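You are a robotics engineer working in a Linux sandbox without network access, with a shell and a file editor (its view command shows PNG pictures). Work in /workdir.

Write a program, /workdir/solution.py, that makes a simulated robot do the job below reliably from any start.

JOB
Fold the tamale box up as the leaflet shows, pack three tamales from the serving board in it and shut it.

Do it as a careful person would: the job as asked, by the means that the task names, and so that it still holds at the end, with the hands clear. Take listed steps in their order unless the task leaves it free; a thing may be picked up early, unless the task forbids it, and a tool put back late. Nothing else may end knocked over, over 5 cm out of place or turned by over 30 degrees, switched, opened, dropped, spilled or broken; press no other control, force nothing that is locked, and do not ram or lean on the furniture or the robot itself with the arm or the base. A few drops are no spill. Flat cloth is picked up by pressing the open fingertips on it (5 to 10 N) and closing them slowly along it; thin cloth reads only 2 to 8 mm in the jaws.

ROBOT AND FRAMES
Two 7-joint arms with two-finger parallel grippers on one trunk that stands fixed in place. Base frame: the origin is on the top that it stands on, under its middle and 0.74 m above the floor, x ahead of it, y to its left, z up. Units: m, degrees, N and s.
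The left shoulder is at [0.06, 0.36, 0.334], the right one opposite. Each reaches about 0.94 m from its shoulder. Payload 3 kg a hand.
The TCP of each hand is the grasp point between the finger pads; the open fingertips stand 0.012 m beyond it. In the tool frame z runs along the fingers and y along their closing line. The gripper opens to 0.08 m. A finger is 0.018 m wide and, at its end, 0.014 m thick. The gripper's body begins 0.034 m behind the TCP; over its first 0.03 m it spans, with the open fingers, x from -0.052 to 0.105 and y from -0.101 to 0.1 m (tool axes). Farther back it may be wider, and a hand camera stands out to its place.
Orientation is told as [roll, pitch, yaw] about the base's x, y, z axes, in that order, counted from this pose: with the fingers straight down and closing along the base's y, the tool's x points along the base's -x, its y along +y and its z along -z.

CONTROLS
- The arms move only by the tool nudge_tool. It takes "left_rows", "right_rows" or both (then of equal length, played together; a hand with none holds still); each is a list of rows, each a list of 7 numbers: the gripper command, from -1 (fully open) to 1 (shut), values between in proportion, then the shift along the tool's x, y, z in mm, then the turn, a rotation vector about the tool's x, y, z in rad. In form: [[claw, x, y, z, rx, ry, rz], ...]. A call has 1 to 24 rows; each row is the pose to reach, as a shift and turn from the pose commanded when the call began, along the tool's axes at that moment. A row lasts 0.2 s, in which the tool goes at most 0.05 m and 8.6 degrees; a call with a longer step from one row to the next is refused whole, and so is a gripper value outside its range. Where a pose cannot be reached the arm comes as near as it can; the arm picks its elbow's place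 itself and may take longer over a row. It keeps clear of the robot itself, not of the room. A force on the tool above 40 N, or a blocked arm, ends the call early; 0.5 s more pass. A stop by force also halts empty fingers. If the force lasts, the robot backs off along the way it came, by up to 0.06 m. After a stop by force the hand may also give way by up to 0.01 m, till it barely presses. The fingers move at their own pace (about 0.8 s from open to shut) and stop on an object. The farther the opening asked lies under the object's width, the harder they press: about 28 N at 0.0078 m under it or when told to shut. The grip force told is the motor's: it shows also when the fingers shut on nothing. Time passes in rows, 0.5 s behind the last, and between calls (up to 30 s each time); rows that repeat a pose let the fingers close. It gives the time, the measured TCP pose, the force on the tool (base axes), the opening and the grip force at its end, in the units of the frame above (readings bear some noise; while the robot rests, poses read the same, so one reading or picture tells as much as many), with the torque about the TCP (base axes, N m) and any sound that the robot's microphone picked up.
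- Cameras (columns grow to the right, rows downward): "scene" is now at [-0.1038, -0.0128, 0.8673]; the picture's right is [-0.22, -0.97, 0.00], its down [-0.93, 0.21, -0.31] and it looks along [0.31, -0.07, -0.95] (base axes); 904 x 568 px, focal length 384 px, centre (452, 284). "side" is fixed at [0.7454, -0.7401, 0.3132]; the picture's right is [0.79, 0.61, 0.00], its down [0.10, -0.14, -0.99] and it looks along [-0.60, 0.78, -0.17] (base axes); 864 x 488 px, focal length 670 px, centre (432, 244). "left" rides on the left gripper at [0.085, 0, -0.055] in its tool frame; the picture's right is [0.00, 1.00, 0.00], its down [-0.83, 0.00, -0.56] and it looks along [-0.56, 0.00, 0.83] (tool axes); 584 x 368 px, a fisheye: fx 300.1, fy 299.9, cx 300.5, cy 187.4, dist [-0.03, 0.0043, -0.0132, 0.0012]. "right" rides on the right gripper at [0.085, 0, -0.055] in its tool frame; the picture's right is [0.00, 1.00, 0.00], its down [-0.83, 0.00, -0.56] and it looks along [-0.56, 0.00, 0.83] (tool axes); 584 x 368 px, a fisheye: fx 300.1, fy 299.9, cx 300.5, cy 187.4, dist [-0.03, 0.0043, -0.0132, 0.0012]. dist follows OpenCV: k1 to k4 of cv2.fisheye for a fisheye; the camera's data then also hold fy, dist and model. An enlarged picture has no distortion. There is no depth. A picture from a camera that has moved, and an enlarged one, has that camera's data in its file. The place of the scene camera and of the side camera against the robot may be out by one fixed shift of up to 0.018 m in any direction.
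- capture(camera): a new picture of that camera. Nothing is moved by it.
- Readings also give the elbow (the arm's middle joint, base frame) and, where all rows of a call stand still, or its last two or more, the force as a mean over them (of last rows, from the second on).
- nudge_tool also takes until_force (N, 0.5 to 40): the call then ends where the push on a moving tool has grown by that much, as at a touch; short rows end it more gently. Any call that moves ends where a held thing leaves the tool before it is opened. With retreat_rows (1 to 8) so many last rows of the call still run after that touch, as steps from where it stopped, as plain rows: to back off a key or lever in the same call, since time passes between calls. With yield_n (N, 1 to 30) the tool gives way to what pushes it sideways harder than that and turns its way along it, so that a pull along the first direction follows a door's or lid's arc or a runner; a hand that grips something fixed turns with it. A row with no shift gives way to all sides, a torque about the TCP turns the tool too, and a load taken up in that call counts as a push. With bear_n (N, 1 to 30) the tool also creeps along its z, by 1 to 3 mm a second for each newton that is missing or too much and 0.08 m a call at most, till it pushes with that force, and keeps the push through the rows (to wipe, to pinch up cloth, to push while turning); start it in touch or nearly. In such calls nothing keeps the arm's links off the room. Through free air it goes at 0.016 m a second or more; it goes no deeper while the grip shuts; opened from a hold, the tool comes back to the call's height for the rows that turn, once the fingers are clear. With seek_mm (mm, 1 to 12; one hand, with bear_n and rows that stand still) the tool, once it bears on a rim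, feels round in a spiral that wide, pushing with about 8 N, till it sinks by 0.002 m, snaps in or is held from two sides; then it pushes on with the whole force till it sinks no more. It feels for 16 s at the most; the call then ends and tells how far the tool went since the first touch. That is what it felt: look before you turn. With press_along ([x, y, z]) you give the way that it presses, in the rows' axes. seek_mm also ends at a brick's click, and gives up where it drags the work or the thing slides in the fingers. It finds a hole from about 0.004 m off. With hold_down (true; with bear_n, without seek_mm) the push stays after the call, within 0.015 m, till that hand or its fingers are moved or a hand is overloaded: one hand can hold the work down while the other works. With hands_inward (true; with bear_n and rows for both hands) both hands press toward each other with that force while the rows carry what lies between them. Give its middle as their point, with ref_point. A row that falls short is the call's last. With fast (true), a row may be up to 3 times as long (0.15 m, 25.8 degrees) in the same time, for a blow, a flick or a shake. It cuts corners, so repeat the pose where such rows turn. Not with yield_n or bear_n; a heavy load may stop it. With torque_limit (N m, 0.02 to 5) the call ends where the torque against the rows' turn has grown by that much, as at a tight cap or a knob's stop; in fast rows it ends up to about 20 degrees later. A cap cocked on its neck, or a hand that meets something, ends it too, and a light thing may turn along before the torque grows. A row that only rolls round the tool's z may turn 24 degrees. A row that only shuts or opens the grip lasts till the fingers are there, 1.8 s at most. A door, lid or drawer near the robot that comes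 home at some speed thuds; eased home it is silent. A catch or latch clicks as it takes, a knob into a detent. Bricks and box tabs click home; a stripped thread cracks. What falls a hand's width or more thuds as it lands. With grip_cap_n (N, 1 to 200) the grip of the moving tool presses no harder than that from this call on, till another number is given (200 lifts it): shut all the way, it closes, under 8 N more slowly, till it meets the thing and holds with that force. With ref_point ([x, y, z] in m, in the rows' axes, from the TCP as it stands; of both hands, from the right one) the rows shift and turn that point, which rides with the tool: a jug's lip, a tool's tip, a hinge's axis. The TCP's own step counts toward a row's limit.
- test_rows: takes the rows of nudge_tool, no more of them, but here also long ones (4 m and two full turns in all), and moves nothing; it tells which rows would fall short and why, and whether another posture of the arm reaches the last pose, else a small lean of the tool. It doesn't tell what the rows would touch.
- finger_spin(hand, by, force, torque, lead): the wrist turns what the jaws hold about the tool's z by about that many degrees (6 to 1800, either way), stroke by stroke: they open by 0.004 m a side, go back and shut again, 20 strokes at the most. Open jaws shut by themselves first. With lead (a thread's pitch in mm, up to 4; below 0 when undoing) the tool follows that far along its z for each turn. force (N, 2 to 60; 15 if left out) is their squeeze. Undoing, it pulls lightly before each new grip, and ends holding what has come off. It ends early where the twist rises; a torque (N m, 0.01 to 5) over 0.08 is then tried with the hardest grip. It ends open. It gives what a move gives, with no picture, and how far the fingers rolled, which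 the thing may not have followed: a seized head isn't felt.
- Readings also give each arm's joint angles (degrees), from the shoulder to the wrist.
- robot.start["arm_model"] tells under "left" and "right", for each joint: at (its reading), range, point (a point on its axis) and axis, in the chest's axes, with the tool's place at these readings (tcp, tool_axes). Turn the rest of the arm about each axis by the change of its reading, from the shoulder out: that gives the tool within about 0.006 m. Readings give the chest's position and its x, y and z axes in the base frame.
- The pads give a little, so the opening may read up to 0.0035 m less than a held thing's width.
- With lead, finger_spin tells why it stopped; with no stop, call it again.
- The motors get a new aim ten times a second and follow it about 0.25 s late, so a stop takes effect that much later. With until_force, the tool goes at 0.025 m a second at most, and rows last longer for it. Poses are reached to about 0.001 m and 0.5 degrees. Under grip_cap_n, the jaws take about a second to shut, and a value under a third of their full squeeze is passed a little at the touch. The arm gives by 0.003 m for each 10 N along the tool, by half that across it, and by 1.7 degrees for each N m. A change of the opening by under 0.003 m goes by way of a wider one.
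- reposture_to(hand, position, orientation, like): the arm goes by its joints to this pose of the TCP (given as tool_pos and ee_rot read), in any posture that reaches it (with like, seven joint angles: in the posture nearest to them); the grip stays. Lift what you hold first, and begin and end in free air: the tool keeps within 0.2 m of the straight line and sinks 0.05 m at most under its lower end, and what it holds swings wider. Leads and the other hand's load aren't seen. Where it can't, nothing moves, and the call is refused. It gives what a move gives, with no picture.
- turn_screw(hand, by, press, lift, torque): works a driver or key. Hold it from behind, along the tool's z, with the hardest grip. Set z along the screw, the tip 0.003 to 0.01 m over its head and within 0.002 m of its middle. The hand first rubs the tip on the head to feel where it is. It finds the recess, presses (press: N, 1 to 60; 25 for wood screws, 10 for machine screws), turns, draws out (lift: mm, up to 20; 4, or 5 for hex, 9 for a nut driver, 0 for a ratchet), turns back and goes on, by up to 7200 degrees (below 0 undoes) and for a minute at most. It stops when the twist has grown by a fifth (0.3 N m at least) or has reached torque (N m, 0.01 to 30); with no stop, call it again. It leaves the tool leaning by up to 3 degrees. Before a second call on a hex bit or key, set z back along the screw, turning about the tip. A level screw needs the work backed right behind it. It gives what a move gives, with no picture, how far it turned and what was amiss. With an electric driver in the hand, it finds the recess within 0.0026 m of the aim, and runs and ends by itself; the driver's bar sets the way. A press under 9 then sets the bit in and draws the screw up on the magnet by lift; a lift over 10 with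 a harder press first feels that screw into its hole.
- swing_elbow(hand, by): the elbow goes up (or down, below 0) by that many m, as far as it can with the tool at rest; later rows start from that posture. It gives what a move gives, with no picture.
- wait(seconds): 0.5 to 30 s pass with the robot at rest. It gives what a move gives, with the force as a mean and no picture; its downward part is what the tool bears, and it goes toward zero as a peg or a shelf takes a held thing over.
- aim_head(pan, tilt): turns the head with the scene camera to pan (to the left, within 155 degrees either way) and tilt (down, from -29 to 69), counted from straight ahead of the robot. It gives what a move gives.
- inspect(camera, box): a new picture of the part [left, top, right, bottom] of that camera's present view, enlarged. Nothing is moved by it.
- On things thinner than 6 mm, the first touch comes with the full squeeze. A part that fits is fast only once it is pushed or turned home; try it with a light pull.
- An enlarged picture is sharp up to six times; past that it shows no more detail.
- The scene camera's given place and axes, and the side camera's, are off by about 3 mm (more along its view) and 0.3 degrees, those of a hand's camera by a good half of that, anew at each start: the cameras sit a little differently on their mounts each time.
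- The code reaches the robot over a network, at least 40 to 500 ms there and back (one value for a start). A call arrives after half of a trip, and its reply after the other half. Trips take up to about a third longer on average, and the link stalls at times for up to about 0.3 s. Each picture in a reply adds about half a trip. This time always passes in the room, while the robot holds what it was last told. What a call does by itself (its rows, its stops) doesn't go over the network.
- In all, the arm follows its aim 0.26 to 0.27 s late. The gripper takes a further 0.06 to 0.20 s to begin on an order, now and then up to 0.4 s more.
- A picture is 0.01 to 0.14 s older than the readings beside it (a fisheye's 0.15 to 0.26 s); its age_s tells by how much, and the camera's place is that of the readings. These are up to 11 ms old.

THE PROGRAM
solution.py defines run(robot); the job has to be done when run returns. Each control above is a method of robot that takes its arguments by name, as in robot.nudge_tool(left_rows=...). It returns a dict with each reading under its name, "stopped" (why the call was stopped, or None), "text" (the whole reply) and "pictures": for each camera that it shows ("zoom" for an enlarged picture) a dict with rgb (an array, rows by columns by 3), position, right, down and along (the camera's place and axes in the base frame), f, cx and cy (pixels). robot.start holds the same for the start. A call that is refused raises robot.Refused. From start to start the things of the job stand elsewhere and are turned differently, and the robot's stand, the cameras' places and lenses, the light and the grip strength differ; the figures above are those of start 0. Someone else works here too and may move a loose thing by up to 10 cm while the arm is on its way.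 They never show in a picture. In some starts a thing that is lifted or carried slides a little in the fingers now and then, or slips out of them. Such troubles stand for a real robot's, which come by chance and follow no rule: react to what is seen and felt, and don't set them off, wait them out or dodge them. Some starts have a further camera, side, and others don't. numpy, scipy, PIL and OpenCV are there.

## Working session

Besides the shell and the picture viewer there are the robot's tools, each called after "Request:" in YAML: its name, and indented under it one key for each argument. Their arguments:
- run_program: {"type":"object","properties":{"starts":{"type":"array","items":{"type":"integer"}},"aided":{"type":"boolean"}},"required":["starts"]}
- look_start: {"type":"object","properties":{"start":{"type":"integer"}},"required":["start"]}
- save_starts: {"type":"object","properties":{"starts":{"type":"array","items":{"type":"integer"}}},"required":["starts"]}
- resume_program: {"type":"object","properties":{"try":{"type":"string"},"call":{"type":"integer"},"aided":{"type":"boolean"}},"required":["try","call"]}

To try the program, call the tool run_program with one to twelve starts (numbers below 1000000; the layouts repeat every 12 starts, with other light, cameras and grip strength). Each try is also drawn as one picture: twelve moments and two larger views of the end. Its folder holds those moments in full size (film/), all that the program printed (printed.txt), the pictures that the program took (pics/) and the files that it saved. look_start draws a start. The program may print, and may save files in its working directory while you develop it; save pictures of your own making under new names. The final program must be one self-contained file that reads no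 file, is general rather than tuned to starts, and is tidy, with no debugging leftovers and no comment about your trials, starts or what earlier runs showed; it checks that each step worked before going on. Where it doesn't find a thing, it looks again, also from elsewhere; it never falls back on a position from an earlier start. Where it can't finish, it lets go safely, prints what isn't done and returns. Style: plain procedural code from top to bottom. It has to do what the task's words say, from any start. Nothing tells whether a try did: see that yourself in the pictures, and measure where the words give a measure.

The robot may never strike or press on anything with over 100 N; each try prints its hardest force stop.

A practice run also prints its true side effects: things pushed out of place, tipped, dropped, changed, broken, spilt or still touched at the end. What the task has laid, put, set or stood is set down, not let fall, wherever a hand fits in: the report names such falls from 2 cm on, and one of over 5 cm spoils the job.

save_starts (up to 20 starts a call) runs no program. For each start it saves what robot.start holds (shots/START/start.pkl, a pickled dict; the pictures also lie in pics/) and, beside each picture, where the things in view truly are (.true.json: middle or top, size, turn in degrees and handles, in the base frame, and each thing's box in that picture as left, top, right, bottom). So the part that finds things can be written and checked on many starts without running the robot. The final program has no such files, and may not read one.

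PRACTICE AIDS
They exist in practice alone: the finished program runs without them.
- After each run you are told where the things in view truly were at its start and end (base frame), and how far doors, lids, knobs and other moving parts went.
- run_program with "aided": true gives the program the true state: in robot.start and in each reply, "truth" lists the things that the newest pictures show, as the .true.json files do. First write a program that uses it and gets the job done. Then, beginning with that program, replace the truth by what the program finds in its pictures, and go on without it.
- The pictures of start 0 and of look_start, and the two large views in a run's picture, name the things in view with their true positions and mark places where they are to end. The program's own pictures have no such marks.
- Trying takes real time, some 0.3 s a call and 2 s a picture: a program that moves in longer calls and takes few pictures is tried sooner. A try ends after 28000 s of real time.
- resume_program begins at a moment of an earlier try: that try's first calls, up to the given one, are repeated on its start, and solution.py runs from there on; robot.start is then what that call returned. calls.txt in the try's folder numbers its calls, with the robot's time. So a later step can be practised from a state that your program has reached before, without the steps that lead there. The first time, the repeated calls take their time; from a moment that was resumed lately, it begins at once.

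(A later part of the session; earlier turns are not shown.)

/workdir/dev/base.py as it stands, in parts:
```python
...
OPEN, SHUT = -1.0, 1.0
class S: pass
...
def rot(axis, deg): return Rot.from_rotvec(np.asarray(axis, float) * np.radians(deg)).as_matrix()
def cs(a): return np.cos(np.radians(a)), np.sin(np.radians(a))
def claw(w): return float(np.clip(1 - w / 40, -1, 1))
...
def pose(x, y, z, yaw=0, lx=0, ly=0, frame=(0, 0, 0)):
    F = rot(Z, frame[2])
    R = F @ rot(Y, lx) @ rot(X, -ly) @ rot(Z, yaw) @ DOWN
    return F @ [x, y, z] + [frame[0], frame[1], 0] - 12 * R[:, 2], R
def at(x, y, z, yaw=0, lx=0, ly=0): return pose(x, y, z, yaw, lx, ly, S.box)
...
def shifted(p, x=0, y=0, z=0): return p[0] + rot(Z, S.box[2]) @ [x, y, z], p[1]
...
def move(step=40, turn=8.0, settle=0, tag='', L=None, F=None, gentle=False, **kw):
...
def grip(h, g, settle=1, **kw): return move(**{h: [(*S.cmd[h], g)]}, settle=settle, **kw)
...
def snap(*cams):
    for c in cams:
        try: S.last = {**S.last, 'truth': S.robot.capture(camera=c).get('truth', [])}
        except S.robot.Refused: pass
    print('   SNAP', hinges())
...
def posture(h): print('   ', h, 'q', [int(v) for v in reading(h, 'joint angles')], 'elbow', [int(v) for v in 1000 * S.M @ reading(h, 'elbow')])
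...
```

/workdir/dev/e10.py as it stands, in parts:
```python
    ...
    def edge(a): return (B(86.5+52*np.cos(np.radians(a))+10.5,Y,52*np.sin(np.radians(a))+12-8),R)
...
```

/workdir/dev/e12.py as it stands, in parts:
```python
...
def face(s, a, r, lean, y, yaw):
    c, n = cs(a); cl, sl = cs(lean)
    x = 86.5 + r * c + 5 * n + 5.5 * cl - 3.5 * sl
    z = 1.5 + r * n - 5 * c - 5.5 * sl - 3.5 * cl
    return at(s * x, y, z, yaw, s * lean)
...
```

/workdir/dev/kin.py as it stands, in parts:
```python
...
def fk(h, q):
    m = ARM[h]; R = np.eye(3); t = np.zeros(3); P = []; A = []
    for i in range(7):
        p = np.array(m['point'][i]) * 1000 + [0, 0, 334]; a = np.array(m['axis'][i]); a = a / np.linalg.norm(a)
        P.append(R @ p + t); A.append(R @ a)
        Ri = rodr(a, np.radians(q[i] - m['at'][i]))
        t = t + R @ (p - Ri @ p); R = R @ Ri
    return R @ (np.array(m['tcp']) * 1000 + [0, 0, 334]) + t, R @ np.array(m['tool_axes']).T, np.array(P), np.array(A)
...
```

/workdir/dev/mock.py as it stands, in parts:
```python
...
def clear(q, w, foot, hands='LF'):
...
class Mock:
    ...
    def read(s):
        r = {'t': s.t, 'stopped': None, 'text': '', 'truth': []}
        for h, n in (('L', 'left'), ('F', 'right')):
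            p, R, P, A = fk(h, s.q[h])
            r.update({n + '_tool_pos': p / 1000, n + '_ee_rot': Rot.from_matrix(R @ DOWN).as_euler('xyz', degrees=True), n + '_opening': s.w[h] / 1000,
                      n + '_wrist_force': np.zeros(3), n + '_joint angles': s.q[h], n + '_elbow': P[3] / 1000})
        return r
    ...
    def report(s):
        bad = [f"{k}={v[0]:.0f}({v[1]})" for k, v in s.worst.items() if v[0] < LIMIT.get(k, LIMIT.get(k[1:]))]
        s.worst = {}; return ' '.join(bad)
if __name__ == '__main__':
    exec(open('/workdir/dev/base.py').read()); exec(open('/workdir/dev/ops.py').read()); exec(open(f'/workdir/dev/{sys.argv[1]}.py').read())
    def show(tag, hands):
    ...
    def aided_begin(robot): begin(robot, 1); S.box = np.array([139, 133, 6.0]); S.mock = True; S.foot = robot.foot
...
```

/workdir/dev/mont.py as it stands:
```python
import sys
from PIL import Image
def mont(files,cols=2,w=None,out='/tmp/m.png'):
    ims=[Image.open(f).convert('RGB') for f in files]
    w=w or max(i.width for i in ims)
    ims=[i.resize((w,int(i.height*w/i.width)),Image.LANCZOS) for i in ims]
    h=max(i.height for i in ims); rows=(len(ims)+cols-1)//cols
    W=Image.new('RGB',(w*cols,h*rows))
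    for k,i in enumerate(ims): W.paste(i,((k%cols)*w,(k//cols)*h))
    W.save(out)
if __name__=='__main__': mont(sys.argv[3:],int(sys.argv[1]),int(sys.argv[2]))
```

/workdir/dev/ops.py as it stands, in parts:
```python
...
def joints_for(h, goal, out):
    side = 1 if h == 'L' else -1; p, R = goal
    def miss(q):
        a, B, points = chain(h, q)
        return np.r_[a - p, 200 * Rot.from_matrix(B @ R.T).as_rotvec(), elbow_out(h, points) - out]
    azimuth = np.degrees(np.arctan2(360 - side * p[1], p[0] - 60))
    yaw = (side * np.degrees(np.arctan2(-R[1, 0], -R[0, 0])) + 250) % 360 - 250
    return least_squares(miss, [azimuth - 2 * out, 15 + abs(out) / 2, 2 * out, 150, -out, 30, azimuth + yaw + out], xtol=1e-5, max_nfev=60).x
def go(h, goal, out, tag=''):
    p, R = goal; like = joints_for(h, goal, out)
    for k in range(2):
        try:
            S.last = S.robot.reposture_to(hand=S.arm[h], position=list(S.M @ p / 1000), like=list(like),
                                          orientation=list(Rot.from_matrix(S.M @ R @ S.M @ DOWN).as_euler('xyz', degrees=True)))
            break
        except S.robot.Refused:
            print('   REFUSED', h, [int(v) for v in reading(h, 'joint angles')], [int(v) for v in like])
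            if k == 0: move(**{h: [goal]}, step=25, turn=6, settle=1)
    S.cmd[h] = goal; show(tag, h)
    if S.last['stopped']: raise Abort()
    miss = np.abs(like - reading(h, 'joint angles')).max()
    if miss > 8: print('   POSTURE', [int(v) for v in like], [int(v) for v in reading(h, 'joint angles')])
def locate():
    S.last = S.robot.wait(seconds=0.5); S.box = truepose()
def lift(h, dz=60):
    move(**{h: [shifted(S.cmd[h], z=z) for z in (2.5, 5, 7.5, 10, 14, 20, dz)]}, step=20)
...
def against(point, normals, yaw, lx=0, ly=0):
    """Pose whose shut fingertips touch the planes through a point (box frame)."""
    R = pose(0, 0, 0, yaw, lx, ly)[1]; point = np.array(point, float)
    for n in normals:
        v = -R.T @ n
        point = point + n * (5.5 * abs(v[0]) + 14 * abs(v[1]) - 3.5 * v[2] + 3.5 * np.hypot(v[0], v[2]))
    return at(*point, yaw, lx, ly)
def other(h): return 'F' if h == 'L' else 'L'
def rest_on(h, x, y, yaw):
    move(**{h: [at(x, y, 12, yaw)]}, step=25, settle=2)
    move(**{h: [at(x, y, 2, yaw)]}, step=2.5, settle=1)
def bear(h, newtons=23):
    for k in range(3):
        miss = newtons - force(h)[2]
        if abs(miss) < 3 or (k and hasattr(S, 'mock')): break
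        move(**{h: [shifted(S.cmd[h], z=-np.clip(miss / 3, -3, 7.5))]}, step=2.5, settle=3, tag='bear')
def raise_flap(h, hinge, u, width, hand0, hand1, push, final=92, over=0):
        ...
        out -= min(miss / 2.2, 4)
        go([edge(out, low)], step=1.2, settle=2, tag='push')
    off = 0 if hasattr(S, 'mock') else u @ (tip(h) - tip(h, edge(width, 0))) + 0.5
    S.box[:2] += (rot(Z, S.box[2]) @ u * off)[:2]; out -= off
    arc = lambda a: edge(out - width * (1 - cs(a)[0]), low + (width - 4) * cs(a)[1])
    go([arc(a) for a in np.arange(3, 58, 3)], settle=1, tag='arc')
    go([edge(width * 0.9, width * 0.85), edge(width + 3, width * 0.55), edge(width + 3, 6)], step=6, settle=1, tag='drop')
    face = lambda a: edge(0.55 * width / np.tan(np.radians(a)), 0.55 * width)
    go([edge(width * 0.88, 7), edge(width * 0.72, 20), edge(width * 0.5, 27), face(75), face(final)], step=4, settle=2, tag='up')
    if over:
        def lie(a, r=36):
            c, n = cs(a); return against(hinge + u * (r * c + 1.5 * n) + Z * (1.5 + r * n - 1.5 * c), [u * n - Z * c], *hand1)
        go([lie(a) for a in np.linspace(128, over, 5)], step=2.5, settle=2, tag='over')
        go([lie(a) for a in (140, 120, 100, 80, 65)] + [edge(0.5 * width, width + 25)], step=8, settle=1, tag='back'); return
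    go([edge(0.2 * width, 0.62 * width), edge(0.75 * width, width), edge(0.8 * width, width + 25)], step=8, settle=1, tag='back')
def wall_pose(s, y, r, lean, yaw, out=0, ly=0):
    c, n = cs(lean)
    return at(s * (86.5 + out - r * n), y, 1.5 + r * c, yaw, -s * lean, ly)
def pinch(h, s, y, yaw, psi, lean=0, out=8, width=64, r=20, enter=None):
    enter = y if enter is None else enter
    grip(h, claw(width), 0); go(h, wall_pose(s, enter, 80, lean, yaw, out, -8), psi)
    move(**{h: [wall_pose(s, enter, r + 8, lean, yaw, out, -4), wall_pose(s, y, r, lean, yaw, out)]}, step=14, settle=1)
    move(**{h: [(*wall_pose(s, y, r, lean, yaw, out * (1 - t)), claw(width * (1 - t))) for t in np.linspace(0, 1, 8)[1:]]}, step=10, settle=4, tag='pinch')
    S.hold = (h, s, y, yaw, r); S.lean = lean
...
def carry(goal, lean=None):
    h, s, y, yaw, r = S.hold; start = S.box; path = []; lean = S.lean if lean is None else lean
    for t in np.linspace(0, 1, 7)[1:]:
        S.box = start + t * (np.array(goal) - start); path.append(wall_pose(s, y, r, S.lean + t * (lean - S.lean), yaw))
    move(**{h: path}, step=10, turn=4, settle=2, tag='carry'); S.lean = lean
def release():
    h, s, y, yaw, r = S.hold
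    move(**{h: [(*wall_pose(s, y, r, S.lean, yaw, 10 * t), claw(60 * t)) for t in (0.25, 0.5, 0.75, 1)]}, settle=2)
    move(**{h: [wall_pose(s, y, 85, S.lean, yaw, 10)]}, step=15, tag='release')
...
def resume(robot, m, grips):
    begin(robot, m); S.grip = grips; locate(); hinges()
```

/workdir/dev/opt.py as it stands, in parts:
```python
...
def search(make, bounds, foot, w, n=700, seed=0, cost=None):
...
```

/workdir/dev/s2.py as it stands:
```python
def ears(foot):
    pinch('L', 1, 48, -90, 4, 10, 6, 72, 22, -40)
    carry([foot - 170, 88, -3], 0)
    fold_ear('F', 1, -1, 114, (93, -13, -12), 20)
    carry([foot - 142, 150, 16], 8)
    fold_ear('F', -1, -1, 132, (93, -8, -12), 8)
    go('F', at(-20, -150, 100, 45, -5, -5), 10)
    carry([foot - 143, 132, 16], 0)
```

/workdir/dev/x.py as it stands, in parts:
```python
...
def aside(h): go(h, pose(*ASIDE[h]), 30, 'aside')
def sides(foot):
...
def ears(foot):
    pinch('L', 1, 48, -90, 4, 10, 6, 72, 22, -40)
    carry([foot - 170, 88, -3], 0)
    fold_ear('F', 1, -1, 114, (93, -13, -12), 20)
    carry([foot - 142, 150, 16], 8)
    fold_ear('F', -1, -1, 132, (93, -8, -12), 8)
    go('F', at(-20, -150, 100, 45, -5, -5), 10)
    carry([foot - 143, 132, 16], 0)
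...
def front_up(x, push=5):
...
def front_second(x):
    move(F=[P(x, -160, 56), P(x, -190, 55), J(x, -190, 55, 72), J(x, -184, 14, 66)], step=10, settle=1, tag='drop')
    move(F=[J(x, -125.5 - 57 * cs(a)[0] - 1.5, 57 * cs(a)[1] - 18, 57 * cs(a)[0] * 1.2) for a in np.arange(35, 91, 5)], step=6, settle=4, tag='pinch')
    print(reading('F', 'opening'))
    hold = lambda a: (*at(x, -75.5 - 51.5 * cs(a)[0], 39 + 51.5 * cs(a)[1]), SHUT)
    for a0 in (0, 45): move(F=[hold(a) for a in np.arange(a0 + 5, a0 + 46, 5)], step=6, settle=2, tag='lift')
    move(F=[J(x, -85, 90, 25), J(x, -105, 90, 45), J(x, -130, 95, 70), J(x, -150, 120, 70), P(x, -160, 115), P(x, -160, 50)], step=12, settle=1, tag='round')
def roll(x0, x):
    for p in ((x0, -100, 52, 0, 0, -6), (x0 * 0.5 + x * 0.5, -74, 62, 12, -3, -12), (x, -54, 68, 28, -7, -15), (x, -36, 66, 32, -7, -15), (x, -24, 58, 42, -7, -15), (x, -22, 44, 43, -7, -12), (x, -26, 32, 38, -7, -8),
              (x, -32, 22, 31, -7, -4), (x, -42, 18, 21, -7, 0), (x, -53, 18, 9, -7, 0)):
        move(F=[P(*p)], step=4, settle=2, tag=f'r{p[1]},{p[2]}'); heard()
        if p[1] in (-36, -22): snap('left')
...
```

```bash
cd /workdir; export OMP_NUM_THREADS=1; python3 - <<'E'
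s=open('dev/ops.py').read()
s=s.replace("""def rest_on(h, x, y, yaw):
    move(**{h: [at(x, y, 12, yaw)]}, step=25, settle=2)
    move(**{h: [at(x, y, 2, yaw)]}, step=2.5, settle=1)""","""def rest_on(h, x, y, *hand):
    move(**{h: [against([x, y, 12], [Z], *hand)]}, step=25, settle=2)
    move(**{h: [against([x, y, 2], [Z], *hand)]}, step=2.5, settle=1)""")
s=s.replace("def lie(a, r=36):","def lie(a, r=width - 15):")
s=s.replace("go([edge(width * 0.88, 7), edge(width * 0.72, 20), edge(width * 0.5, 27), face(75), face(final)]","go([edge(width * 0.88, 7), edge(width * 0.72, width * 0.385), edge(width * 0.5, width * 0.52), face(75), face(final)]")
open('dev/ops.py','w').write(s)
E
cat > dev/s4.py <<'E'
def back_ear(s, hand, psi, a0, final=162):
    def ear(a, z=24, r=38):
        c, n = cs(a); return against([s * (86.5 - r * n), 72 + r * c, z], [np.array([s * c, n, 0])], *hand)
    go('F', ear(a0, 85), psi); move(F=[ear(a0)], step=15)
    move(F=[ear(a) for a in np.linspace(a0, 90, 8)], step=7, tag='ear90')
    move(F=[ear(a) for a in np.linspace(90, final, 7)], step=6, settle=2, tag='earmax')
    move(F=[ear(a) for a in np.linspace(final, 75, 6)] + [ear(70, 85)], step=14, tag='earoff')
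def back_ears(foot):
    go('F', pose(300, -170, 150, 60, 10), 35)
    carry([foot - 180, -22, -7]); release(); locate()
    grip('L', claw(66), 0); go('L', at(20, 235, 80, -88), 8); rest_on('L', 20, 235, -88); bear('L', 20)
    grip('F', SHUT, 0)
    back_ear(1, (86, -11, -6), 43, -15)
    back_ear(-1, (88, 9, -7), 46, -38)
def near_wing():
    lift('L', 70); locate()
    grip('L', claw(20), 0); go('L', at(58, 205, 70, -54, 15, -15), 27); rest_on('L', 58, 205, -54, 15, -15)
    go('F', against([-131, 208, 80], [-X, Z], 90, -10, 4), 40)
    raise_flap('F', (-82, 208), -X, 44, (90, -10, 4), (90, -28, 4), 6, 118, 160)
E
cat > /tmp/mk3.py <<'E'
def main(robot):
    aided_begin(robot); foot = S.foot
    S.box=np.array([foot-143,132,16.]); go('F', at(-45,-70,88,0),10); go('L', wall_pose(1,48,22,0,-90),4); S.hold=('L',1,48,-90,22); S.lean=0; robot.report()
    back_ears(foot); near_wing()
E
cat dev/s1.py dev/s2.py dev/s3.py dev/s4.py /tmp/mk3.py > dev/x.py; python3 dev/mock.py x 370 v
```

```text
   wander [ 76.  16. -18.]
   wander [  4. -74. -41.]
         t=8 L[297,202,35] q[37,11,8,171,38,-2,-68] !! arms=-21(wrist/l7) Lleaf=-65(hand) Llim=3(j4)
   wander [-10.  -9. -38.]
         t=12 F[302,-170,162] q[-88,38,113,164,-40,50,4] !! arms=-11(wrist/hand)
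carry    t=19 L[282,15,36] q[73,19,-11,152,20,10,-55] !! Llim=4(j4)
release  t=23 L[292,14,99] q[79,7,-21,153,8,20,-46]  
         t=28 L[238,209,92] q[55,-16,-29,183,-36,13,-33] !! Lself=19(wrist/col) Llim=-9(j4)
         t=30 L[238,209,24] q[79,25,-53,172,-70,-21,3] !! Lself=13(wrist/col) Llim=-8(j4)
         t=32 L[238,209,14] q[80,30,-51,171,-66,-25,1] !! Lself=20(wrist/col) Llim=2(j4)
bear     t=34 L[238,209,7] q[80,33,-50,171,-64,-27,0] !! Lself=18(wrist/col) Llim=3(j4)
ear90    t=45 F[246,53,36] q[-5,50,63,140,-95,47,52]  
earmax   t=49 F[252,10,36] q[-12,46,63,146,-98,44,53]  
earoff   t=52 F[254,67,97] q[-12,45,73,141,-84,49,45]  
ear90    t=62 F[153,63,36] q[-1,51,60,143,-82,31,46]  
earmax   t=66 F[137,24,36] q[-5,48,60,149,-87,29,51]  
earoff   t=70 F[148,81,97] q[-7,48,72,144,-70,36,40]  
         t=72 L[238,209,77] q[49,-9,-20,183,-30,6,-36] !! Lself=12(wrist/col) Llim=-9(j4)
         t=73 L[238,209,77] q[49,-9,-20,183,-30,6,-36] !! Lself=22(wrist/col) Llim=-9(j4)
   wander [-34.  54. -52.]
         t=77 L[275,171,81] q[-50,27,82,159,-45,50,13] !! arms=0(hand/hand) Lself=22(wrist/col) Llim=-9(j4)
         t=79 L[275,171,26] q[-30,32,59,156,-56,44,20] !! arms=2(hand/hand)
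         t=81 L[275,171,16] q[-28,34,56,155,-58,44,22] !! arms=13(hand/hand)
         t=85 F[70,203,95] q[35,48,60,116,-60,61,47] !! arms=-5(hand/hand)
         t=87 F[70,203,27] q[40,54,53,113,-67,57,50] !! arms=-3(l2/l7)
         t=89 F[70,203,18] q[41,55,52,113,-68,57,50] !! arms=11(l2/l7)
land     t=91 F[70,203,14] q[41,56,52,112,-68,57,51] !! arms=14(l2/l7)
bear     t=94 L[275,171,9] q[-26,35,54,154,-60,44,23] !! arms=14(l2/l7)
push     t=97 F[77,202,15] q[40,55,52,113,-68,57,50] !! arms=11(l2/l7)
arc      t=102 F[95,200,50] q[41,50,53,114,-67,63,51] !! arms=1(l2/l7)
drop     t=105 F[72,203,21] q[40,55,52,113,-67,57,50] !! arms=-6(l2/l7)
up       t=110 F[129,196,42] q[45,48,48,112,-72,68,54] !! arms=5(l2/l7)
over     t=114 F[154,193,26] q[44,50,46,112,-74,66,53] !! arms=18(l2/l7)
back     t=119 F[95,200,85] q[39,46,56,115,-64,64,49] !! arms=-1(l2/l7)
```

```bash
cd /workdir; export OMP_NUM_THREADS=1; cat > /tmp/o10.py <<'E'
import sys; sys.path.insert(0,'/workdir/dev')
exec(open('/workdir/dev/opt.py').read())
foot=float(sys.argv[1]); kind=sys.argv[2]
def misfit(box):
    pts=[(88,-77,0),(126,184,0),(126,243,0),(82,265,0),(65,310,0)]
    P=np.array(pts+[(-x,y,z) for x,y,z in pts],float)@rot(Z,box[2]).T+[box[0],box[1],0]
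    leaf=np.minimum(P[:,0]-foot+8,P[:,1]+50).max(); board=np.minimum(-120-P[:,1],295-P[:,0]).max()
    return max(leaf,0)+max(board,0)+max(0,135-(box[0]-0.3*abs(box[2])))
def ear(s,a,hand,z=24,r=38):
    c,n=cs(a); return against([s*(86.5-r*n),72+r*c,z],[np.array([s*c,n,0])],*hand)
def epath(s,hand):
    a0=-35 if s<0 else -12
    return [ear(s,a0,hand,80)]+[ear(s,a,hand) for a in (a0,75,160)]
def path(H,u,w,h0,h1,over=160):
    H=np.array([*H,0.]); h0=np.array(h0,float); h1=np.array(h1,float)
    def lie(a,r=30):
        c,n=cs(a); return against(H+u*(r*c+1.5*n)+Z*(1.5+r*n-1.5*c),[u*n-Z*c],*h1)
    return [against(H+u*(w+5)+Z,[u,Z],*h0),against(H+u*.55*w+Z*.8*w,[u,Z],*(h0+h1)/2),against(H+Z*.55*w,[u,Z],*h1),lie(over)]
def make(v):
    S.box=np.array([v['cx'],v['cy'],v['yaw']]); hold=(v['sH'],[at(v['hx'],v['hy'],3,v['hyaw'],v['hlx'],v['hly'])]); out=[]
    if 'e' in kind: out+=[{'L':hold,'F':(v['sN'],epath(-1,(v['a'],v['lx'],v['ly'])))},{'L':hold,'F':(v['sF'],epath(1,(v['b'],v['fx'],v['fy'])))}]
    if 'n' in kind: out.append({'L':hold,'F':(v['sP'],path((-82,v['py']),-X,44,(90,-v['l0'],v['wy']),(90,-v['l1'],v['wy'])))})
    if 'f' in kind: out.append({'F':hold,'L':(v['sP'],path((82,v['py']),X,44,(0,v['l0'],v['wy']),(0,v['l1'],v['wy'])))})
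    if 't' in kind: out.append({'F':hold,'L':(v['sT'],path((v['px'],265),Y,45,(0,v['tx'],v['t0']),(0,v['tx'],v['t1']),130))})
    return out
B=dict(cx=(foot-210,foot-105),cy=(-48,20),yaw=(-20,20),sH=(15,50),hx=(20,62),hy=(165,240),hyaw=(-100,30),hlx=(-15,18),hly=(-18,15))
if 'e' in kind: B.update(sN=(20,52),lx=(-12,12),ly=(-12,12),a=(60,100),sF=(10,52),fx=(-12,12),fy=(-12,12),b=(60,100))
if 'n' in kind or 'f' in kind: B.update(sP=(5,52),py=(192,232),l0=(0,20),l1=(0,28),wy=(-12,12))
if 'f' in kind or 't' in kind: B.update(hx=(-56,-10),hyaw=(-10,100),hlx=(-4,15),hy=(150,225))
if 't' in kind: B.update(sT=(-10,50),px=(-30,45),tx=(-12,12),t0=(0,20),t1=(0,28))
def cost(v): return 2*misfit([v['cx'],v['cy'],v['yaw']])+(max(0,abs(v['hy']-v['py'])-40) if 'py' in v else 0)+(max(0,abs(v['hx']-v['px'])-60) if 'px' in v else 0)
print(kind,end=' '); search(make,B,foot,{'F':0,'L':0},n=1500,cost=cost,seed=int(sys.argv[3]))
E
(for a in "330 f 1" "330 t 1" "330 t 2" ; do python3 /tmp/o10.py $a; done > /tmp/a.txt 2>&1 &) ; python3 /tmp/o10.py 330 en 1; sleep 15; cat /tmp/a.txt
```

```text
en foot 330.0 score -19 {'cx': 176, 'cy': -16, 'yaw': 5, 'sH': 16, 'hx': 62, 'hy': 201, 'hyaw': -58, 'hlx': 9, 'hly': 12, 'sN': 30, 'lx': 4, 'ly': 4, 'a': 89, 'sF': 44, 'fx': -11, 'fy': -8, 'b': 87, 'sP': 47, 'py': 232, 'l0': 11, 'l1': 28, 'wy': 12}
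    {'L': [-19, 30, 29, 159, -132, 0, 87], 'F': [15, 33, 68, 145, -48, 37, 29]} arms=30(hand/hand) Fpole=20(hand/)
    {'L': [-19, 30, 29, 159, -132, 0, 87], 'F': [-8, 47, 69, 136, -86, 45, 31]} arms=24(hand/hand) Fleaf=16(hand)
    {'L': [-19, 30, 29, 159, -132, 0, 87], 'F': [48, 61, 56, 107, -66, 69, 43]} arms=21(hand/hand)
f foot 330.0 score -3 {'cx': 140, 'cy': -38, 'yaw': -3, 'sH': 39, 'hx': -56, 'hy': 180, 'hyaw': 56, 'hlx': -4, 'hly': -16, 'sP': 14, 'py': 218, 'l0': 3, 'l1': 28, 'wy': -5}
    {'L': [-13, 23, 36, 160, -73, 18, 91], 'F': [24, 51, 52, 132, -103, 33, 104]} arms=36(hand/hand) Lleaf=17(hand) Llim=9(j4)
t foot 330.0 score -16 {'cx': 159, 'cy': -30, 'yaw': -9, 'sH': 47, 'hx': -10, 'hy': 152, 'hyaw': 36, 'hlx': 5, 'hly': -13, 'sT': -10, 'px': 45, 'tx': -1, 't0': 0, 't1': 26}
    {'L': [72, 20, -27, 166, 121, 10, -83], 'F': [7, 57, 56, 133, -94, 32, 108]} arms=37(hand/hand) Lself=43(hand/col) Llim=-0(j4) Flim=11(j7)
```

```bash
cd /workdir; export OMP_NUM_THREADS=1; cat /tmp/a.txt | tail -2; python3 - <<'E'
s=open('dev/ops.py').read()
s=s.replace("p, R = goal; like = joints_for(h, goal, out)","p, R = goal; like = np.array(out, float) if np.ndim(out) else joints_for(h, goal, out)")
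s=s.replace("if miss > 8: print","if miss > 15: print")
open('dev/ops.py','w').write(s)
s=open('dev/s4.py').read()
s=s[:s.index('def back_ears')]+'''def back_ears(foot):
    aside('F')
    carry([176, -16, 5]); release(); locate()
    grip('L', SHUT, 0); move(L=[at(70, 120, 130, -75, 5, 0)])
    go('L', at(60, 203, 80, -58, 9, 12), [-19, 30, 29, 159, -132, 0, 87]); rest_on('L', 60, 203, -58, 9, 12); bear('L', 18)
    grip('F', SHUT, 0); go('F', at(60, 20, 130, 80, -5, -5), 40)
    back_ear(1, (87, -11, -8), 44, -15)
    back_ear(-1, (89, 4, 4), 30, -38)
def near_wing():
    go('F', against([-131, 228, 80], [-X, Z], 90, -11, 12), 47)
    raise_flap('F', (-82, 228), -X, 44, (90, -11, 12), (90, -28, 12), 6, 118, 160)
'''
open('dev/s4.py','w').write(s)
E
cat > /tmp/mk2.py <<'E'
def main(robot):
    aided_begin(robot); foot = S.foot
    sides(foot); ears(foot); front_up(-15); front_second(-15); roll(-15, -45); lift('F',70)
    print('DONE', np.round(robot.q['L']).tolist(), np.round(robot.q['F']).tolist())
E
cat dev/s1.py dev/s2.py dev/s3.py /tmp/mk2.py > dev/x.py; python3 dev/mock.py x 370 | tail -1
```

```text
t foot 330.0 score -18 {'cx': 186, 'cy': -39, 'yaw': -2, 'sH': 16, 'hx': -13, 'hy': 150, 'hyaw': 37, 'hlx': 11, 'hly': -15, 'sT': 5, 'px': 45, 'tx': 12, 't0': 8, 't1': 27}
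    {'L': [8, 13, 22, 173, 72, 8, -44], 'F': [37, 35, 26, 142, -32, -3, 56]} Lself=49(hand/col) Llim=-3(j4)
DONE [-21.0, 16.0, 35.0, 165.0, -79.0, 10.0, 17.0] [36.0, 10.0, 32.0, 151.0, -34.0, 19.0, 83.0]
```

```bash
cd /workdir; export OMP_NUM_THREADS=1; cat > /tmp/mk3.py <<'E'
def main(robot):
    robot.q={'L':np.array([-21.0, 16.0, 35.0, 165.0, -79.0, 10.0, 17.0]),'F':np.array([36.0, 10.0, 32.0, 151.0, -34.0, 19.0, 83.0])}; robot.start=robot.read()
    aided_begin(robot); foot = S.foot
    S.box=np.array([227,132,16.]); S.hold=('L',1,48,-90,22); S.lean=0; robot.report()
    back_ears(foot); near_wing()
E
cat dev/s1.py dev/s2.py dev/s3.py dev/s4.py /tmp/mk3.py > dev/x.py; python3 dev/mock.py x 370 v
```

```text
   wander [ -5.  -1. -60.]
aside    t=4 F[337,-230,202] q[-109,37,127,162,-28,58,15]  
carry    t=9 L[258,39,36] q[-3,28,47,152,-68,22,22] !! Lself=52(strip/l2)
release  t=13 L[268,40,98] q[-27,18,75,157,-44,25,3]  
         t=16 L[236,110,142] q[-75,32,114,169,-43,38,12] !! Llim=5(j4)
   wander [ 15. -48. -40.]
         t=20 L[220,194,92] q[2,9,17,160,-140,-19,107] !! Lself=20(strip/l2) Llim=5(j4)
   POSTURE [-19, 30, 29, 159, -132, 0, 87] [1, 8, 16, 160, -139, -18, 107]
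bear     t=26 L[220,194,11] q[-15,30,27,158,-137,-1,94]  
         t=37 F[276,96,36] q[-3,53,60,133,-96,43,35] !! arms=30(hand/hand)
ear90    t=41 F[215,68,36] q[-2,51,62,141,-99,44,45] !! arms=20(hand/hand)
earmax   t=44 F[230,28,36] q[-9,47,62,146,-102,41,45]  
earoff   t=48 F[220,84,97] q[-8,45,72,142,-87,45,38] !! arms=25(hand/hand)
         t=52 F[46,65,97] q[14,32,70,145,-48,38,29] !! arms=31(hand/hand) Fpole=22(hand/)
         t=53 F[46,65,36] q[27,38,54,142,-58,33,36] !! Fpole=22(hand/)
ear90    t=58 F[121,61,36] q[18,38,53,142,-57,33,26] !! arms=13(hand/hand) Fpole=23(hand/)
earmax   t=62 F[114,20,36] q[14,33,54,149,-60,29,28] !! Fpole=19(hand/)
earoff   t=65 F[113,77,97] q[9,32,67,142,-46,39,20] !! arms=32(hand/hand) Fpole=19(hand/)
         t=69 F[9,201,95] q[42,55,64,110,-61,74,41] !! arms=6(l2/l7)
         t=71 F[9,201,27] q[46,60,58,108,-66,70,43] !! arms=16(l2/wrist)
land     t=76 F[9,201,15] q[47,62,56,107,-67,69,43]  
bear     t=78 L[220,194,4] q[-16,32,27,157,-137,1,94]  
push     t=81 F[16,201,16] q[46,61,56,107,-67,69,43]  
arc      t=86 F[35,203,51] q[47,56,57,108,-67,74,44] !! arms=23(l2/wrist)
drop     t=89 F[11,201,21] q[46,61,57,107,-66,69,43] !! arms=22(l2/wrist)
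up       t=94 F[69,206,42] q[50,55,52,107,-72,78,47] !! arms=26(l2/wrist)
over     t=99 F[94,208,26] q[49,56,51,106,-74,76,46] !! arms=17(hand/hand)
back     t=103 F[35,203,86] q[45,53,60,109,-64,76,43] !! arms=14(l2/wrist)
```

```bash
cd /workdir; export OMP_NUM_THREADS=1; python3 - <<'E'
s=open('/tmp/o10.py').read()
s=s[:s.index('def make')]+'''
LIMIT['arms']=25; LIMIT['pole']=25
def make(v):
    S.box=np.array([v['cx'],v['cy'],v['yaw']]); hold=(v['sH'],[at(v['hx'],v['hy'],z,v['hyaw'],v['hlx'],v['hly']) for z in (3,)]); out=[]
    if kind=='n': out=[{'L':hold,'F':(v['sE'],epath(-1,(v['a'],v['lx'],v['ly'])))},{'L':hold,'F':(v['sP'],path((-82,v['py']),-X,44,(90,-v['l0'],v['wy']),(90,-v['l1'],v['wy'])))}]
    if kind=='f': out=[{'F':hold,'L':(v['sE'],epath(1,(v['a'],v['lx'],v['ly'])))},{'F':hold,'L':(v['sP'],path((82,v['py']),X,44,(0,v['l0'],v['wy']),(0,v['l1'],v['wy'])))}]
    return out
if kind=='n': B=dict(cx=(150,foot-125),cy=(-48,0),yaw=(-12,8),sH=(25,40),hx=(50,62),hy=(195,240),hyaw=(-70,-20),hlx=(5,18),hly=(-18,0),sE=(25,52),lx=(-8,12),ly=(-14,0),a=(65,100),sP=(30,50),py=(195,232),l0=(0,18),l1=(15,28),wy=(0,12))
else: B=dict(cx=(130,foot-140),cy=(-48,-10),yaw=(-8,12),sH=(25,50),hx=(-58,-45),hy=(165,215),hyaw=(30,70),hlx=(-6,10),hly=(-16,0),sE=(15,45),lx=(0,15),ly=(-14,5),a=(-110,10),sP=(12,35),py=(192,225),l0=(0,10),l1=(12,28),wy=(-12,0))
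def cost(v): return 2*misfit([v['cx'],v['cy'],v['yaw']])+max(0,abs(v['hy']-v['py'])-35)
print(kind,end=' '); search(make,B,foot,{'F':0,'L':0},n=1200,cost=cost,seed=int(sys.argv[3]))
'''
open('/tmp/o11.py','w').write(s)
E
(python3 /tmp/o11.py 330 f 1 > /tmp/a.txt 2>&1 &) ; python3 /tmp/o11.py 330 n 1; sleep 20; cat /tmp/a.txt
```

```text
n foot 330.0 score -2 {'cx': 171, 'cy': -30, 'yaw': -2, 'sH': 37, 'hx': 62, 'hy': 240, 'hyaw': -43, 'hlx': 18, 'hly': -18, 'sE': 30, 'lx': 12, 'ly': -6, 'a': 78, 'sP': 37, 'py': 210, 'l0': 13, 'l1': 28, 'wy': 7}
    {'L': [-39, 41, 61, 159, -64, 52, 39], 'F': [9, 33, 65, 150, -53, 20, 45]} Lleaf=18(hand) Fpole=33(hand/)
    {'L': [-39, 41, 61, 159, -64, 52, 39], 'F': [49, 52, 48, 114, -63, 58, 49]} Lleaf=18(hand)
f foot 330.0 score -14 {'cx': 164, 'cy': -28, 'yaw': 11, 'sH': 39, 'hx': -57, 'hy': 182, 'hyaw': 33, 'hlx': -6, 'hly': -5, 'sE': 44, 'lx': 15, 'ly': 5, 'a': -58, 'sP': 16, 'py': 192, 'l0': 1, 'l1': 27, 'wy': -12}
    {'L': [-53, 44, 80, 162, -60, 35, 38], 'F': [29, 50, 53, 130, -85, 40, 103]} arms=14(hand/hand) Lself=49(strip/l2) Lleaf=16(hand) Llim=12(j4)
    {'L': [-16, 22, 43, 162, -69, 25, 104], 'F': [29, 50, 53, 130, -85, 40, 103]} arms=26(hand/hand) Lself=58(strip/l2) Llim=7(j4)
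```

```bash
cd /workdir; export OMP_NUM_THREADS=1; cat > dev/s4.py <<'E'
def back_ear(h, s, hand, psi, a0, final=162):
    def ear(a, z=24, r=38):
        c, n = cs(a); return against([s * (86.5 - r * n), 72 + r * c, z], [np.array([s * c, n, 0])], *hand)
    grip(h, SHUT, 0); go(h, ear(a0, 85), psi); move(**{h: [ear(a0)]}, step=15)
    move(**{h: [ear(a) for a in np.linspace(a0, 90, 8)]}, step=7, tag='ear90')
    move(**{h: [ear(a) for a in np.linspace(90, final, 7)]}, step=6, settle=2, tag='earmax')
    move(**{h: [ear(a) for a in np.linspace(final, 75, 6)] + [ear(70, 85)]}, step=14, tag='earoff')
def near_side(foot):
    aside('F')
    carry([171, -30, -2]); release(); locate()
    grip('L', SHUT, 0)
    go('L', at(58, 236, 80, -43, 18, -18), 37); rest_on('L', 58, 236, -43, 18, -18); bear('L', 15)
    go('F', at(0, -30, 130, 60, 10, -5), 30)
    back_ear('F', -1, (78, 12, -6), 30, -40)
    go('F', against([-131, 212, 80], [-X, Z], 90, -13, 7), 37)
    raise_flap('F', (-82, 212), -X, 44, (90, -13, 7), (90, -28, 7), 6, 118, 160)
def far_side(foot):
    go('F', at(-50, 20, 130, 78, 10, -6), 30); lift('L', 80); aside('L'); locate()
    pinch('F', -1, -40, 90, 14, 0, 0, 50, 22)
    carry([160, -34, 3])
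    back_ear('L', 1, (-138, 12, -2), 34, -15)
    aside('L'); carry([min(170, foot - 185), -38, -2]); release(); locate()
    grip('F', SHUT, 0); go('F', at(-50, 185, 80, 56, -2, -16), 39); rest_on('F', -50, 185, 56, -2, -16)
    go('L', against([131, 212, 80], [X, Z], 0, 3, -5), 14)
    raise_flap('L', (82, 212), X, 44, (0, 3, -5), (0, 28, -5), 14, 118, 160)
E
sed -i 's/back_ears(foot); near_wing()/near_side(foot); far_side(foot)/' /tmp/mk3.py; cat dev/s1.py dev/s2.py dev/s3.py dev/s4.py /tmp/mk3.py > dev/x.py; python3 dev/mock.py x 370
```

```text
   wander [ -5.  -1. -60.]
carry    t=11 L[259,15,36] q[-1,31,49,148,-67,25,15] !! Lself=52(strip/l2)
         t=30 F[172,-61,142] q[-59,32,109,169,-40,30,32] !! Flim=5(j4)
         t=31 F[172,-61,142] q[-59,32,109,169,-40,30,32] !! Flim=5(j4)
         t=35 F[54,64,97] q[7,32,67,151,-53,21,46] !! Flim=5(j4)
ear90    t=41 F[128,54,36] q[13,38,49,147,-62,16,41] !! arms=19(hand/hand)
earmax   t=45 F[115,11,36] q[12,33,47,153,-67,11,45] !! arms=31(hand/hand)
earoff   t=48 F[121,70,97] q[0,34,67,149,-49,24,34] !! arms=29(hand/hand)
         t=52 F[31,188,95] q[42,45,58,116,-57,64,46] !! arms=20(hand/hand)
over     t=82 F[117,185,26] q[49,48,45,113,-71,66,51] !! arms=30(hand/hand)
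back     t=86 F[57,188,86] q[44,44,54,116,-61,66,47] !! arms=33(hand/hand)
         t=90 F[124,-10,142] q[-38,31,100,164,-44,27,28] !! arms=33(l2/l7)
         t=102 F[83,-69,93] q[-34,14,97,172,-75,11,50] !! Fpole=23(hand/) Fself=-8(strip/l2) Flim=2(j4)
         t=104 F[83,-67,35] q[27,18,39,164,-78,11,54] !! Fpole=26(hand/) Fself=-6(strip/l2) Flim=2(j4)
pinch    t=107 F[83,-67,35] q[27,18,39,164,-78,11,54] !! Fpole=26(hand/)
carry    t=110 F[76,-78,36] q[27,17,39,165,-81,11,53] !! Fself=48(strip/l2)
carry    t=134 F[82,-75,36] q[27,17,39,164,-80,11,56] !! Fself=48(strip/l2)
         t=136 F[72,-75,36] q[28,17,39,164,-80,11,58] !! Fself=49(strip/l2)
release  t=138 F[72,-75,99] q[-41,17,113,173,-50,21,32] !! Fself=17(strip/l2) Flim=0(j4)
         t=139 F[72,-75,99] q[-41,17,113,173,-50,21,32] !! Fself=28(strip/l2) Flim=1(j4)
   wander [-7. 23. 53.]
         t=143 F[126,145,92] q[10,44,64,136,-87,33,87] !! Fpole=-11(hand/) Fself=28(strip/l2) Flim=1(j4)
over     t=180 L[239,171,25] q[-33,32,57,160,-35,37,58] !! arms=28(hand/hand)
back     t=185 L[292,169,83] q[-57,18,86,163,-30,34,55] !! arms=31(hand/hand)
```

```bash
cd /workdir; export OMP_NUM_THREADS=1; python3 - <<'E'
s=open('/tmp/o11.py').read()
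s=s[:s.index('def make')]+'''
def make(v):
    S.box=np.array([v['cx'],v['cy'],v['yaw']]); hold=(v['sH'],[at(v['hx'],v['hy'],z,v['hyaw'],v['hlx'],v['hly']) for z in (80,3)]); out=[]
    out=[{'L':(hold[0],hold[1]),'F':(v['sE'],epath(1,(v['a'],v['lx'],v['ly'])))}]
    return out
B=dict(cx=(150,180),cy=(-48,-20),yaw=(-12,2),sH=(25,45),hx=(50,66),hy=(235,255),hyaw=(-90,-20),hlx=(5,20),hly=(-18,0),sE=(5,52),lx=(-18,0),ly=(-18,0),a=(50,100))
def cost(v): return 2*misfit([v['cx'],v['cy'],v['yaw']])
print(kind,end=' '); search(make,B,foot,{'F':0,'L':0},n=900,cost=cost,seed=int(sys.argv[3]))
'''
open('/tmp/o12.py','w').write(s)
E
(python3 /tmp/o12.py 330 f 2 > /tmp/a.txt 2>&1 &) ; python3 /tmp/o12.py 330 f 1; sleep 5; cat /tmp/a.txt
```

```text
f foot 330.0 score -2 {'cx': 151, 'cy': -39, 'yaw': -3, 'sH': 25, 'hx': 57, 'hy': 248, 'hyaw': -62, 'hlx': 20, 'hly': -18, 'sE': 32, 'lx': -14, 'ly': -18, 'a': 100}
    {'L': [-64, 25, 97, 167, -36, 52, 3], 'F': [-11, 36, 65, 144, -104, 30, 42]} Lself=61(wrist/l2) Lleaf=18(hand) Llim=7(j4)
f foot 330.0 score -1 {'cx': 150, 'cy': -39, 'yaw': -2, 'sH': 25, 'hx': 63, 'hy': 247, 'hyaw': -56, 'hlx': 20, 'hly': -18, 'sE': 41, 'lx': -18, 'ly': -18, 'a': 76}
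    {'L': [-63, 25, 96, 166, -36, 52, 9], 'F': [-15, 44, 71, 146, -109, 41, 65]} arms=32(l7/hand) Lleaf=19(hand) Llim=8(j4)
```

```bash
cd /workdir; export OMP_NUM_THREADS=1; python3 - <<'E'
s=open('dev/s4.py').read()
s=s[:s.index('def near_side')]+'''def near_side(foot):
    aside('F')
    carry([163, -37, -2]); release(); locate()
    grip('L', SHUT, 0); hold = (-50, 19, -18)
    go('L', at(60, 241, 80, *hold), 31); rest_on('L', 60, 241, *hold); bear('L', 15)
    back_ear('F', 1, (80, -17, -18), 41, -15)
    back_ear('F', -1, (78, 12, -9), 30, -40)
    go('F', against([-131, 214, 80], [-X, Z], 90, -13, 7), 37)
    raise_flap('F', (-82, 214), -X, 44, (90, -13, 7), (90, -28, 7), 6, 118, 160)
def far_side(foot):
    lift('L', 70); aside('L'); locate()
    go('F', at(-45, 190, 80, 56, -2, -16), 39); rest_on('F', -45, 190, 56, -2, -16)
    go('L', against([131, 212, 80], [X, Z], 0, 3, -5), 14)
    raise_flap('L', (82, 212), X, 44, (0, 3, -5), (0, 26, -5), 14, 118, 160)
'''
open('dev/s4.py','w').write(s)
E
cat dev/s1.py dev/s2.py dev/s3.py dev/s4.py /tmp/mk3.py > dev/x.py; python3 dev/mock.py x 340
```

```text
   wander [ -5.  -1. -60.]
carry    t=11 L[251,8,36] q[0,31,49,148,-67,25,17] !! Lself=52(strip/l2) Lleaf=-7(hand)
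   wander [62. -4. 24.]
         t=31 F[275,60,96] q[-17,44,71,145,-107,39,58] !! arms=11(l7/hand)
         t=33 F[275,60,35] q[-9,52,61,141,-119,42,64] !! arms=12(l7/hand)
ear90    t=37 F[211,42,35] q[-8,51,64,148,-121,46,73] !! arms=7(hand/hand)
earmax   t=41 F[221,-2,35] q[-15,47,64,153,-125,43,74] !! arms=29(hand/hand)
earoff   t=44 F[218,54,96] q[-15,43,75,149,-108,43,66] !! arms=20(hand/hand)
         t=49 F[46,56,97] q[7,32,67,153,-63,17,54] !! Fpole=17(hand/)
         t=51 F[46,56,36] q[25,37,45,146,-80,11,68] !! Fpole=17(hand/)
ear90    t=55 F[120,47,36] q[12,38,48,148,-73,13,50] !! arms=33(hand/hand) Fpole=17(hand/)
earmax   t=59 F[107,4,36] q[13,33,44,153,-81,7,58] !! Fpole=24(hand/)
earoff   t=62 F[113,63,97] q[-2,34,67,151,-57,20,40] !! arms=35(hand/hand) Fpole=24(hand/)
         t=66 F[23,183,95] q[42,45,59,117,-57,64,47] !! arms=16(hand/hand) Fpole=28(wrist/)
over     t=96 F[109,180,26] q[49,48,45,114,-71,66,52] !! arms=30(hand/hand)
back     t=100 F[49,183,86] q[45,43,55,117,-60,66,48] !! arms=34(hand/hand)
aside    t=107 L[338,190,282] q[-106,39,136,152,-17,71,27] !! arms=28(l2/l7)
         t=111 F[124,151,92] q[12,44,63,135,-86,33,87] !! arms=28(l2/l7)
         t=120 L[311,169,25] q[-16,21,40,159,-63,19,82] !! Lleaf=12(hand)
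         t=122 L[311,169,16] q[-14,23,37,158,-67,19,85] !! Lleaf=8(hand)
land     t=125 L[311,169,13] q[-13,24,36,158,-68,19,86] !! Lleaf=6(hand)
push     t=131 L[301,169,14] q[-13,23,36,159,-69,18,88] !! Lleaf=6(hand)
drop     t=139 L[309,169,19] q[-15,22,38,159,-66,19,84] !! Lleaf=11(hand)
over     t=148 L[231,172,25] q[-32,30,56,162,-35,33,59] !! arms=21(hand/hand)
back     t=152 L[285,170,83] q[-60,16,89,165,-28,32,55] !! arms=24(hand/hand)
```

```bash
cd /workdir; export OMP_NUM_THREADS=1; sed -i "s/(80, -17, -18), 41/(80, -17, -23), 41/; s/\[163, -37, -2\]/[168, -37, -2]/" dev/s4.py; cat > dev/e33.py <<'E'
def main(robot):
    resume(robot, -1, {'L': SHUT, 'F': claw(30)}); S.hold = ('L', 1, 48, -90, 22); S.lean = 0; posture('L'); posture('F')
    S.cmd['L'] = shifted(S.cmd['L'], z=2)
    near_side(370); far_side(370); lift('F', 60); snap('side', 'right')
E
cat dev/base.py dev/ops.py dev/s1.py dev/s2.py dev/s3.py dev/s4.py dev/e33.py > solution.py
```

```text
(no output)
```

Request:
resume_program:
  try: "063_start7"
  call: 132
  aided: true

```text
start 7: the program ran to its end; ended at 353 s after 25 calls; force stops 0; side effects: tamale box lid is still touched; tamale box right back ear is still touched; picture: runs/064_start7/film.png
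truly, at the start (base frame, m): tamale box middle [0.139, -0.133, 0.002], turned 174.0 degrees; tamale middle [0.146, 0.195, 0.022], turned -180.0 degrees; tamale box inside top [0.139, -0.135, 0.003], turned 174.0 degrees; tamale middle [0.228, 0.195, 0.022], turned -175.0 degrees; tamale middle [0.064, 0.195, 0.022], turned 175.0 degrees; box leaflet middle [0.466, -0.182, 0.133], turned -87.0 degrees; door lever middle [0.772, 0.612, 0.281], turned to -0.0 degrees (shut 0.0, open 40.0); tamale box left front ear middle [0.261, -0.045, 0.002], turned to -0.0 degrees (shut 90.0, open 0.0); serving board middle [0.146, 0.195, 0.006], turned -90.0 degrees; tamale box left side middle [0.252, -0.144, 0.002], turned to -0.0 degrees (shut 90.0, open 0.0)
truly, at the end (base frame, m): tamale box middle [0.179, 0.052, 0.002], turned 179.0 degrees; tamale middle [0.146, 0.195, 0.022], turned -180.0 degrees; tamale box inside top [0.179, 0.05, 0.003], turned 179.0 degrees; tamale middle [0.228, 0.195, 0.022], turned -175.0 degrees; tamale middle [0.064, 0.195, 0.022], turned 175.0 degrees; tamale box right back ear middle [0.104, 0.009, 0.028], turned to 154.4 degrees (shut 90.0, open 0.0); tamale box left lid wing middle [0.278, -0.149, 0.002], turned to 0.7 degrees (shut 90.0, open 0.0); tamale box right side middle [0.092, 0.054, 0.028], turned to 88.9 degrees (shut 90.0, open 0.0); tamale box lid flap middle [0.174, -0.235, 0.002], turned to 1.5 degrees (shut 90.0, open 0.0); tamale box back wall middle [0.177, -0.049, 0.002], turned to -0.1 degrees (shut 90.0, open 0.0); tamale box lid middle [0.176, -0.144, 0.002], turned to 0.0 degrees (shut 90.0, open 0.0); tamale box left back ear middle [0.235, -0.024, 0.027], turned to 80.3 degrees (shut 90.0, open 0.0); tamale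 box right front ear middle [0.123, 0.124, 0.029], turned to 89.6 degrees (shut 90.0, open 0.0); tamale box inner wall middle [0.18, 0.119, 0.029], turned to 94.0 degrees (shut 90.0, open 0.0); tamale box right lid wing middle [0.074, -0.146, 0.002], turned to 0.5 degrees (shut 90.0, open 0.0); tamale box wall top middle [0.18, 0.123, 0.055], turned to 85.2 degrees (shut 90.0, open 0.0)
truly, parts that move: door lever turns from 0 (shut) to 40 (open) degrees: -0 at the start, -0 to -0 on the way, -0 at the end; tamale box left front ear turns from 90 (shut) to 0 (open) degrees: -0 at the start, -0 to 90 on the way, 89.6 at the end; tamale box left side turns from 90 (shut) to 0 (open) degrees: -0 at the start, -0 to 91.4 on the way, 91.4 at the end; tamale box right front ear turns from 90 (shut) to 0 (open) degrees: 89.6 at the start, 89.6 to 90 on the way, 89.6 at the end; tamale box inner wall turns from 90 (shut) to 0 (open) degrees: 103.8 at the start, 94 to 107.4 on the way, 94 at the end; tamale box front wall turns from 90 (shut) to 0 (open) degrees: 89.5 at the start, 89.4 to 90.4 on the way, 89.4 at the end; tamale box wall top turns from 90 (shut) to 0 (open) degrees: 70.7 at the start, 70.6 to 85.2 on the way, 85.2 at the end; tamale box left back ear turns from 90 (shut) to 0 (open) degrees: -0.1 at the start, -0.1 to 151.2 on the way, 80.3 at the end
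    L q [-22, 17, 36, 163, -82, 10, 20] elbow [229, 376, 615]
    F q [56, 11, 12, 150, -29, 17, 79] elbow [124, -233, 630]
aside t=304 F=[5.1 -377.9 190.1] e=[0.1 0.1 0.1] f=[0.6 -0.3 -0.2] q4,5=161,-30  | front=90 inner=94 Ffe=90 Fs=90 Ns=89 top=85 box=[226.0 132.0 16.0]
carry t=310 L=[85.4 48.0 20.6] e=[-1.1 -0.0 -2.9] f=[-0.3 -0.1 -0.4] q4,5=147,-68  | front=90 inner=94 Ffe=90 Fs=90 Nfe=90 Ns=89 top=85 box=[167.0 -37.0 -2.0]
release t=314 L=[94.9 47.6 84.3] e=[-1.6 -0.4 -2.2] f=[0.7 0.2 0.8] q4,5=151,-50  | front=90 inner=94 Ffe=90 Fs=90 Nfe=90 Ns=89 top=85 box=[167.0 -37.0 -2.0]
bear t=323 L=[59.7 240.9 6.6] e=[-0.3 -0.1 4.0] f=[-1.5 6.6 18.1] q4,5=159,-54  | Ffe=90 Fs=90 Nbe=-24 top=85 box=[167.0 -37.0 -2.0]
bear t=324 L=[59.7 240.9 6.7] e=[-0.3 -0.1 3.0] f=[-1.1 3.1 13.8] q4,5=160,-54  | Ffe=90 Fs=90 Nbe=-24 top=85 box=[167.0 -37.0 -2.0]
ear90 t=334 F=[48.1 83.7 24.8] e=[-0.4 -0.4 0.8] f=[-0.3 1.3 2.3] q4,5=148,-129  | inner=94 Fbe=117 Ffe=90 Fs=91 Nbe=-24 Ns=89 top=85 box=[167.0 -37.0 -2.0]
earmax t=338 F=[60.2 44.2 25.1] e=[-0.1 3.7 1.1] f=[0.4 20.4 2.3] q4,5=153,-132  | back=-12 front=89 inner=94 Fbe=151 Ffe=90 Fs=91 lidflap=4 Ns=89 top=85 box=[177.0 -52.0 1.0] tilt=6
earoff t=341 F=[54.7 96.8 83.9] e=[-0.3 0.2 -1.1] f=[-0.0 0.6 -0.1] q4,5=149,-116  | Fbe=80 Ffe=90 Fs=91 Nbe=-24 Ns=89 top=85 box=[174.0 -51.0 0.0]
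ear90 t=350 F=[-49.1 83.8 24.2] e=[-0.6 -0.3 0.2] f=[-3.0 2.1 2.9] q4,5=148,-69  | inner=94 Fbe=92 Fs=91 Nbe=79 Nfe=90 Ns=89 box=[179.0 -52.0 1.0]
   SHORT earmax [('left ', "row 11 (row 11: the arm would meet the robot's body; short by 0.003 m and 0.0 degrees)")]
earmax t=353 F=[-54.2 47.4 24.4] e=[0.0 0.0 0.0] f=[1.7 1.2 0.2] q4,5=153,-74  | inner=94 Fbe=80 Nbe=154 Nfe=90 Ns=89 top=85 box=[179.0 -52.0 1.0]
    L q [-30, 32, 57, 159, -54, 44, 26] elbow [273, 405, 576]
    F q [14, 32, 42, 153, -74, 6, 52] elbow [257, -251, 570]
   SNAP inner=94 Fbe=80 Nbe=154 Nfe=90 Ns=89 top=85 box=[179.0 -52.0 1.0]
ABORTED
```

```bash
cd /workdir; export OMP_NUM_THREADS=1; python3 - <<'E'
import sys; sys.path.insert(0,'dev')
from mock import *
q={'L':np.array([-30, 32, 57, 159, -54, 44, 26.]),'F':np.array([14, 32, 42, 153, -74, 6, 52.])}
print(clear(q,{'L':0,'F':0},370)); p,R,P,A=fk('F',q['F']); print(p,R.round(2))
E
python3 dev/mont.py 2 700 runs/064_start7/pics/*side.png runs/064_start7/film/11*.png
```

```text
{'arms': (np.float64(65.15901805967756), 'hand/hand'), 'Lpole': (np.float64(208.7946370944128), 'hand/'), 'Lself': (np.float64(75.71627506666849), 'strip/l2'), 'Lleaf': (np.float64(45.56344718861432), 'hand'), 'Llim': (np.float64(15.0), 'j4'), 'Fpole': (np.float64(43.42364790444783), 'hand/'), 'Fself': (np.float64(92.95775578463144), 'strip/l3'), 'Fleaf': (np.float64(154.42467509364928), 'hand'), 'Flim': (np.float64(21.0), 'j4')}
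[124.93406886  11.0688551   35.73912973] [[-0.3  -0.93 -0.2 ]
 [-0.95  0.27  0.17]
 [-0.1   0.24 -0.97]]
```

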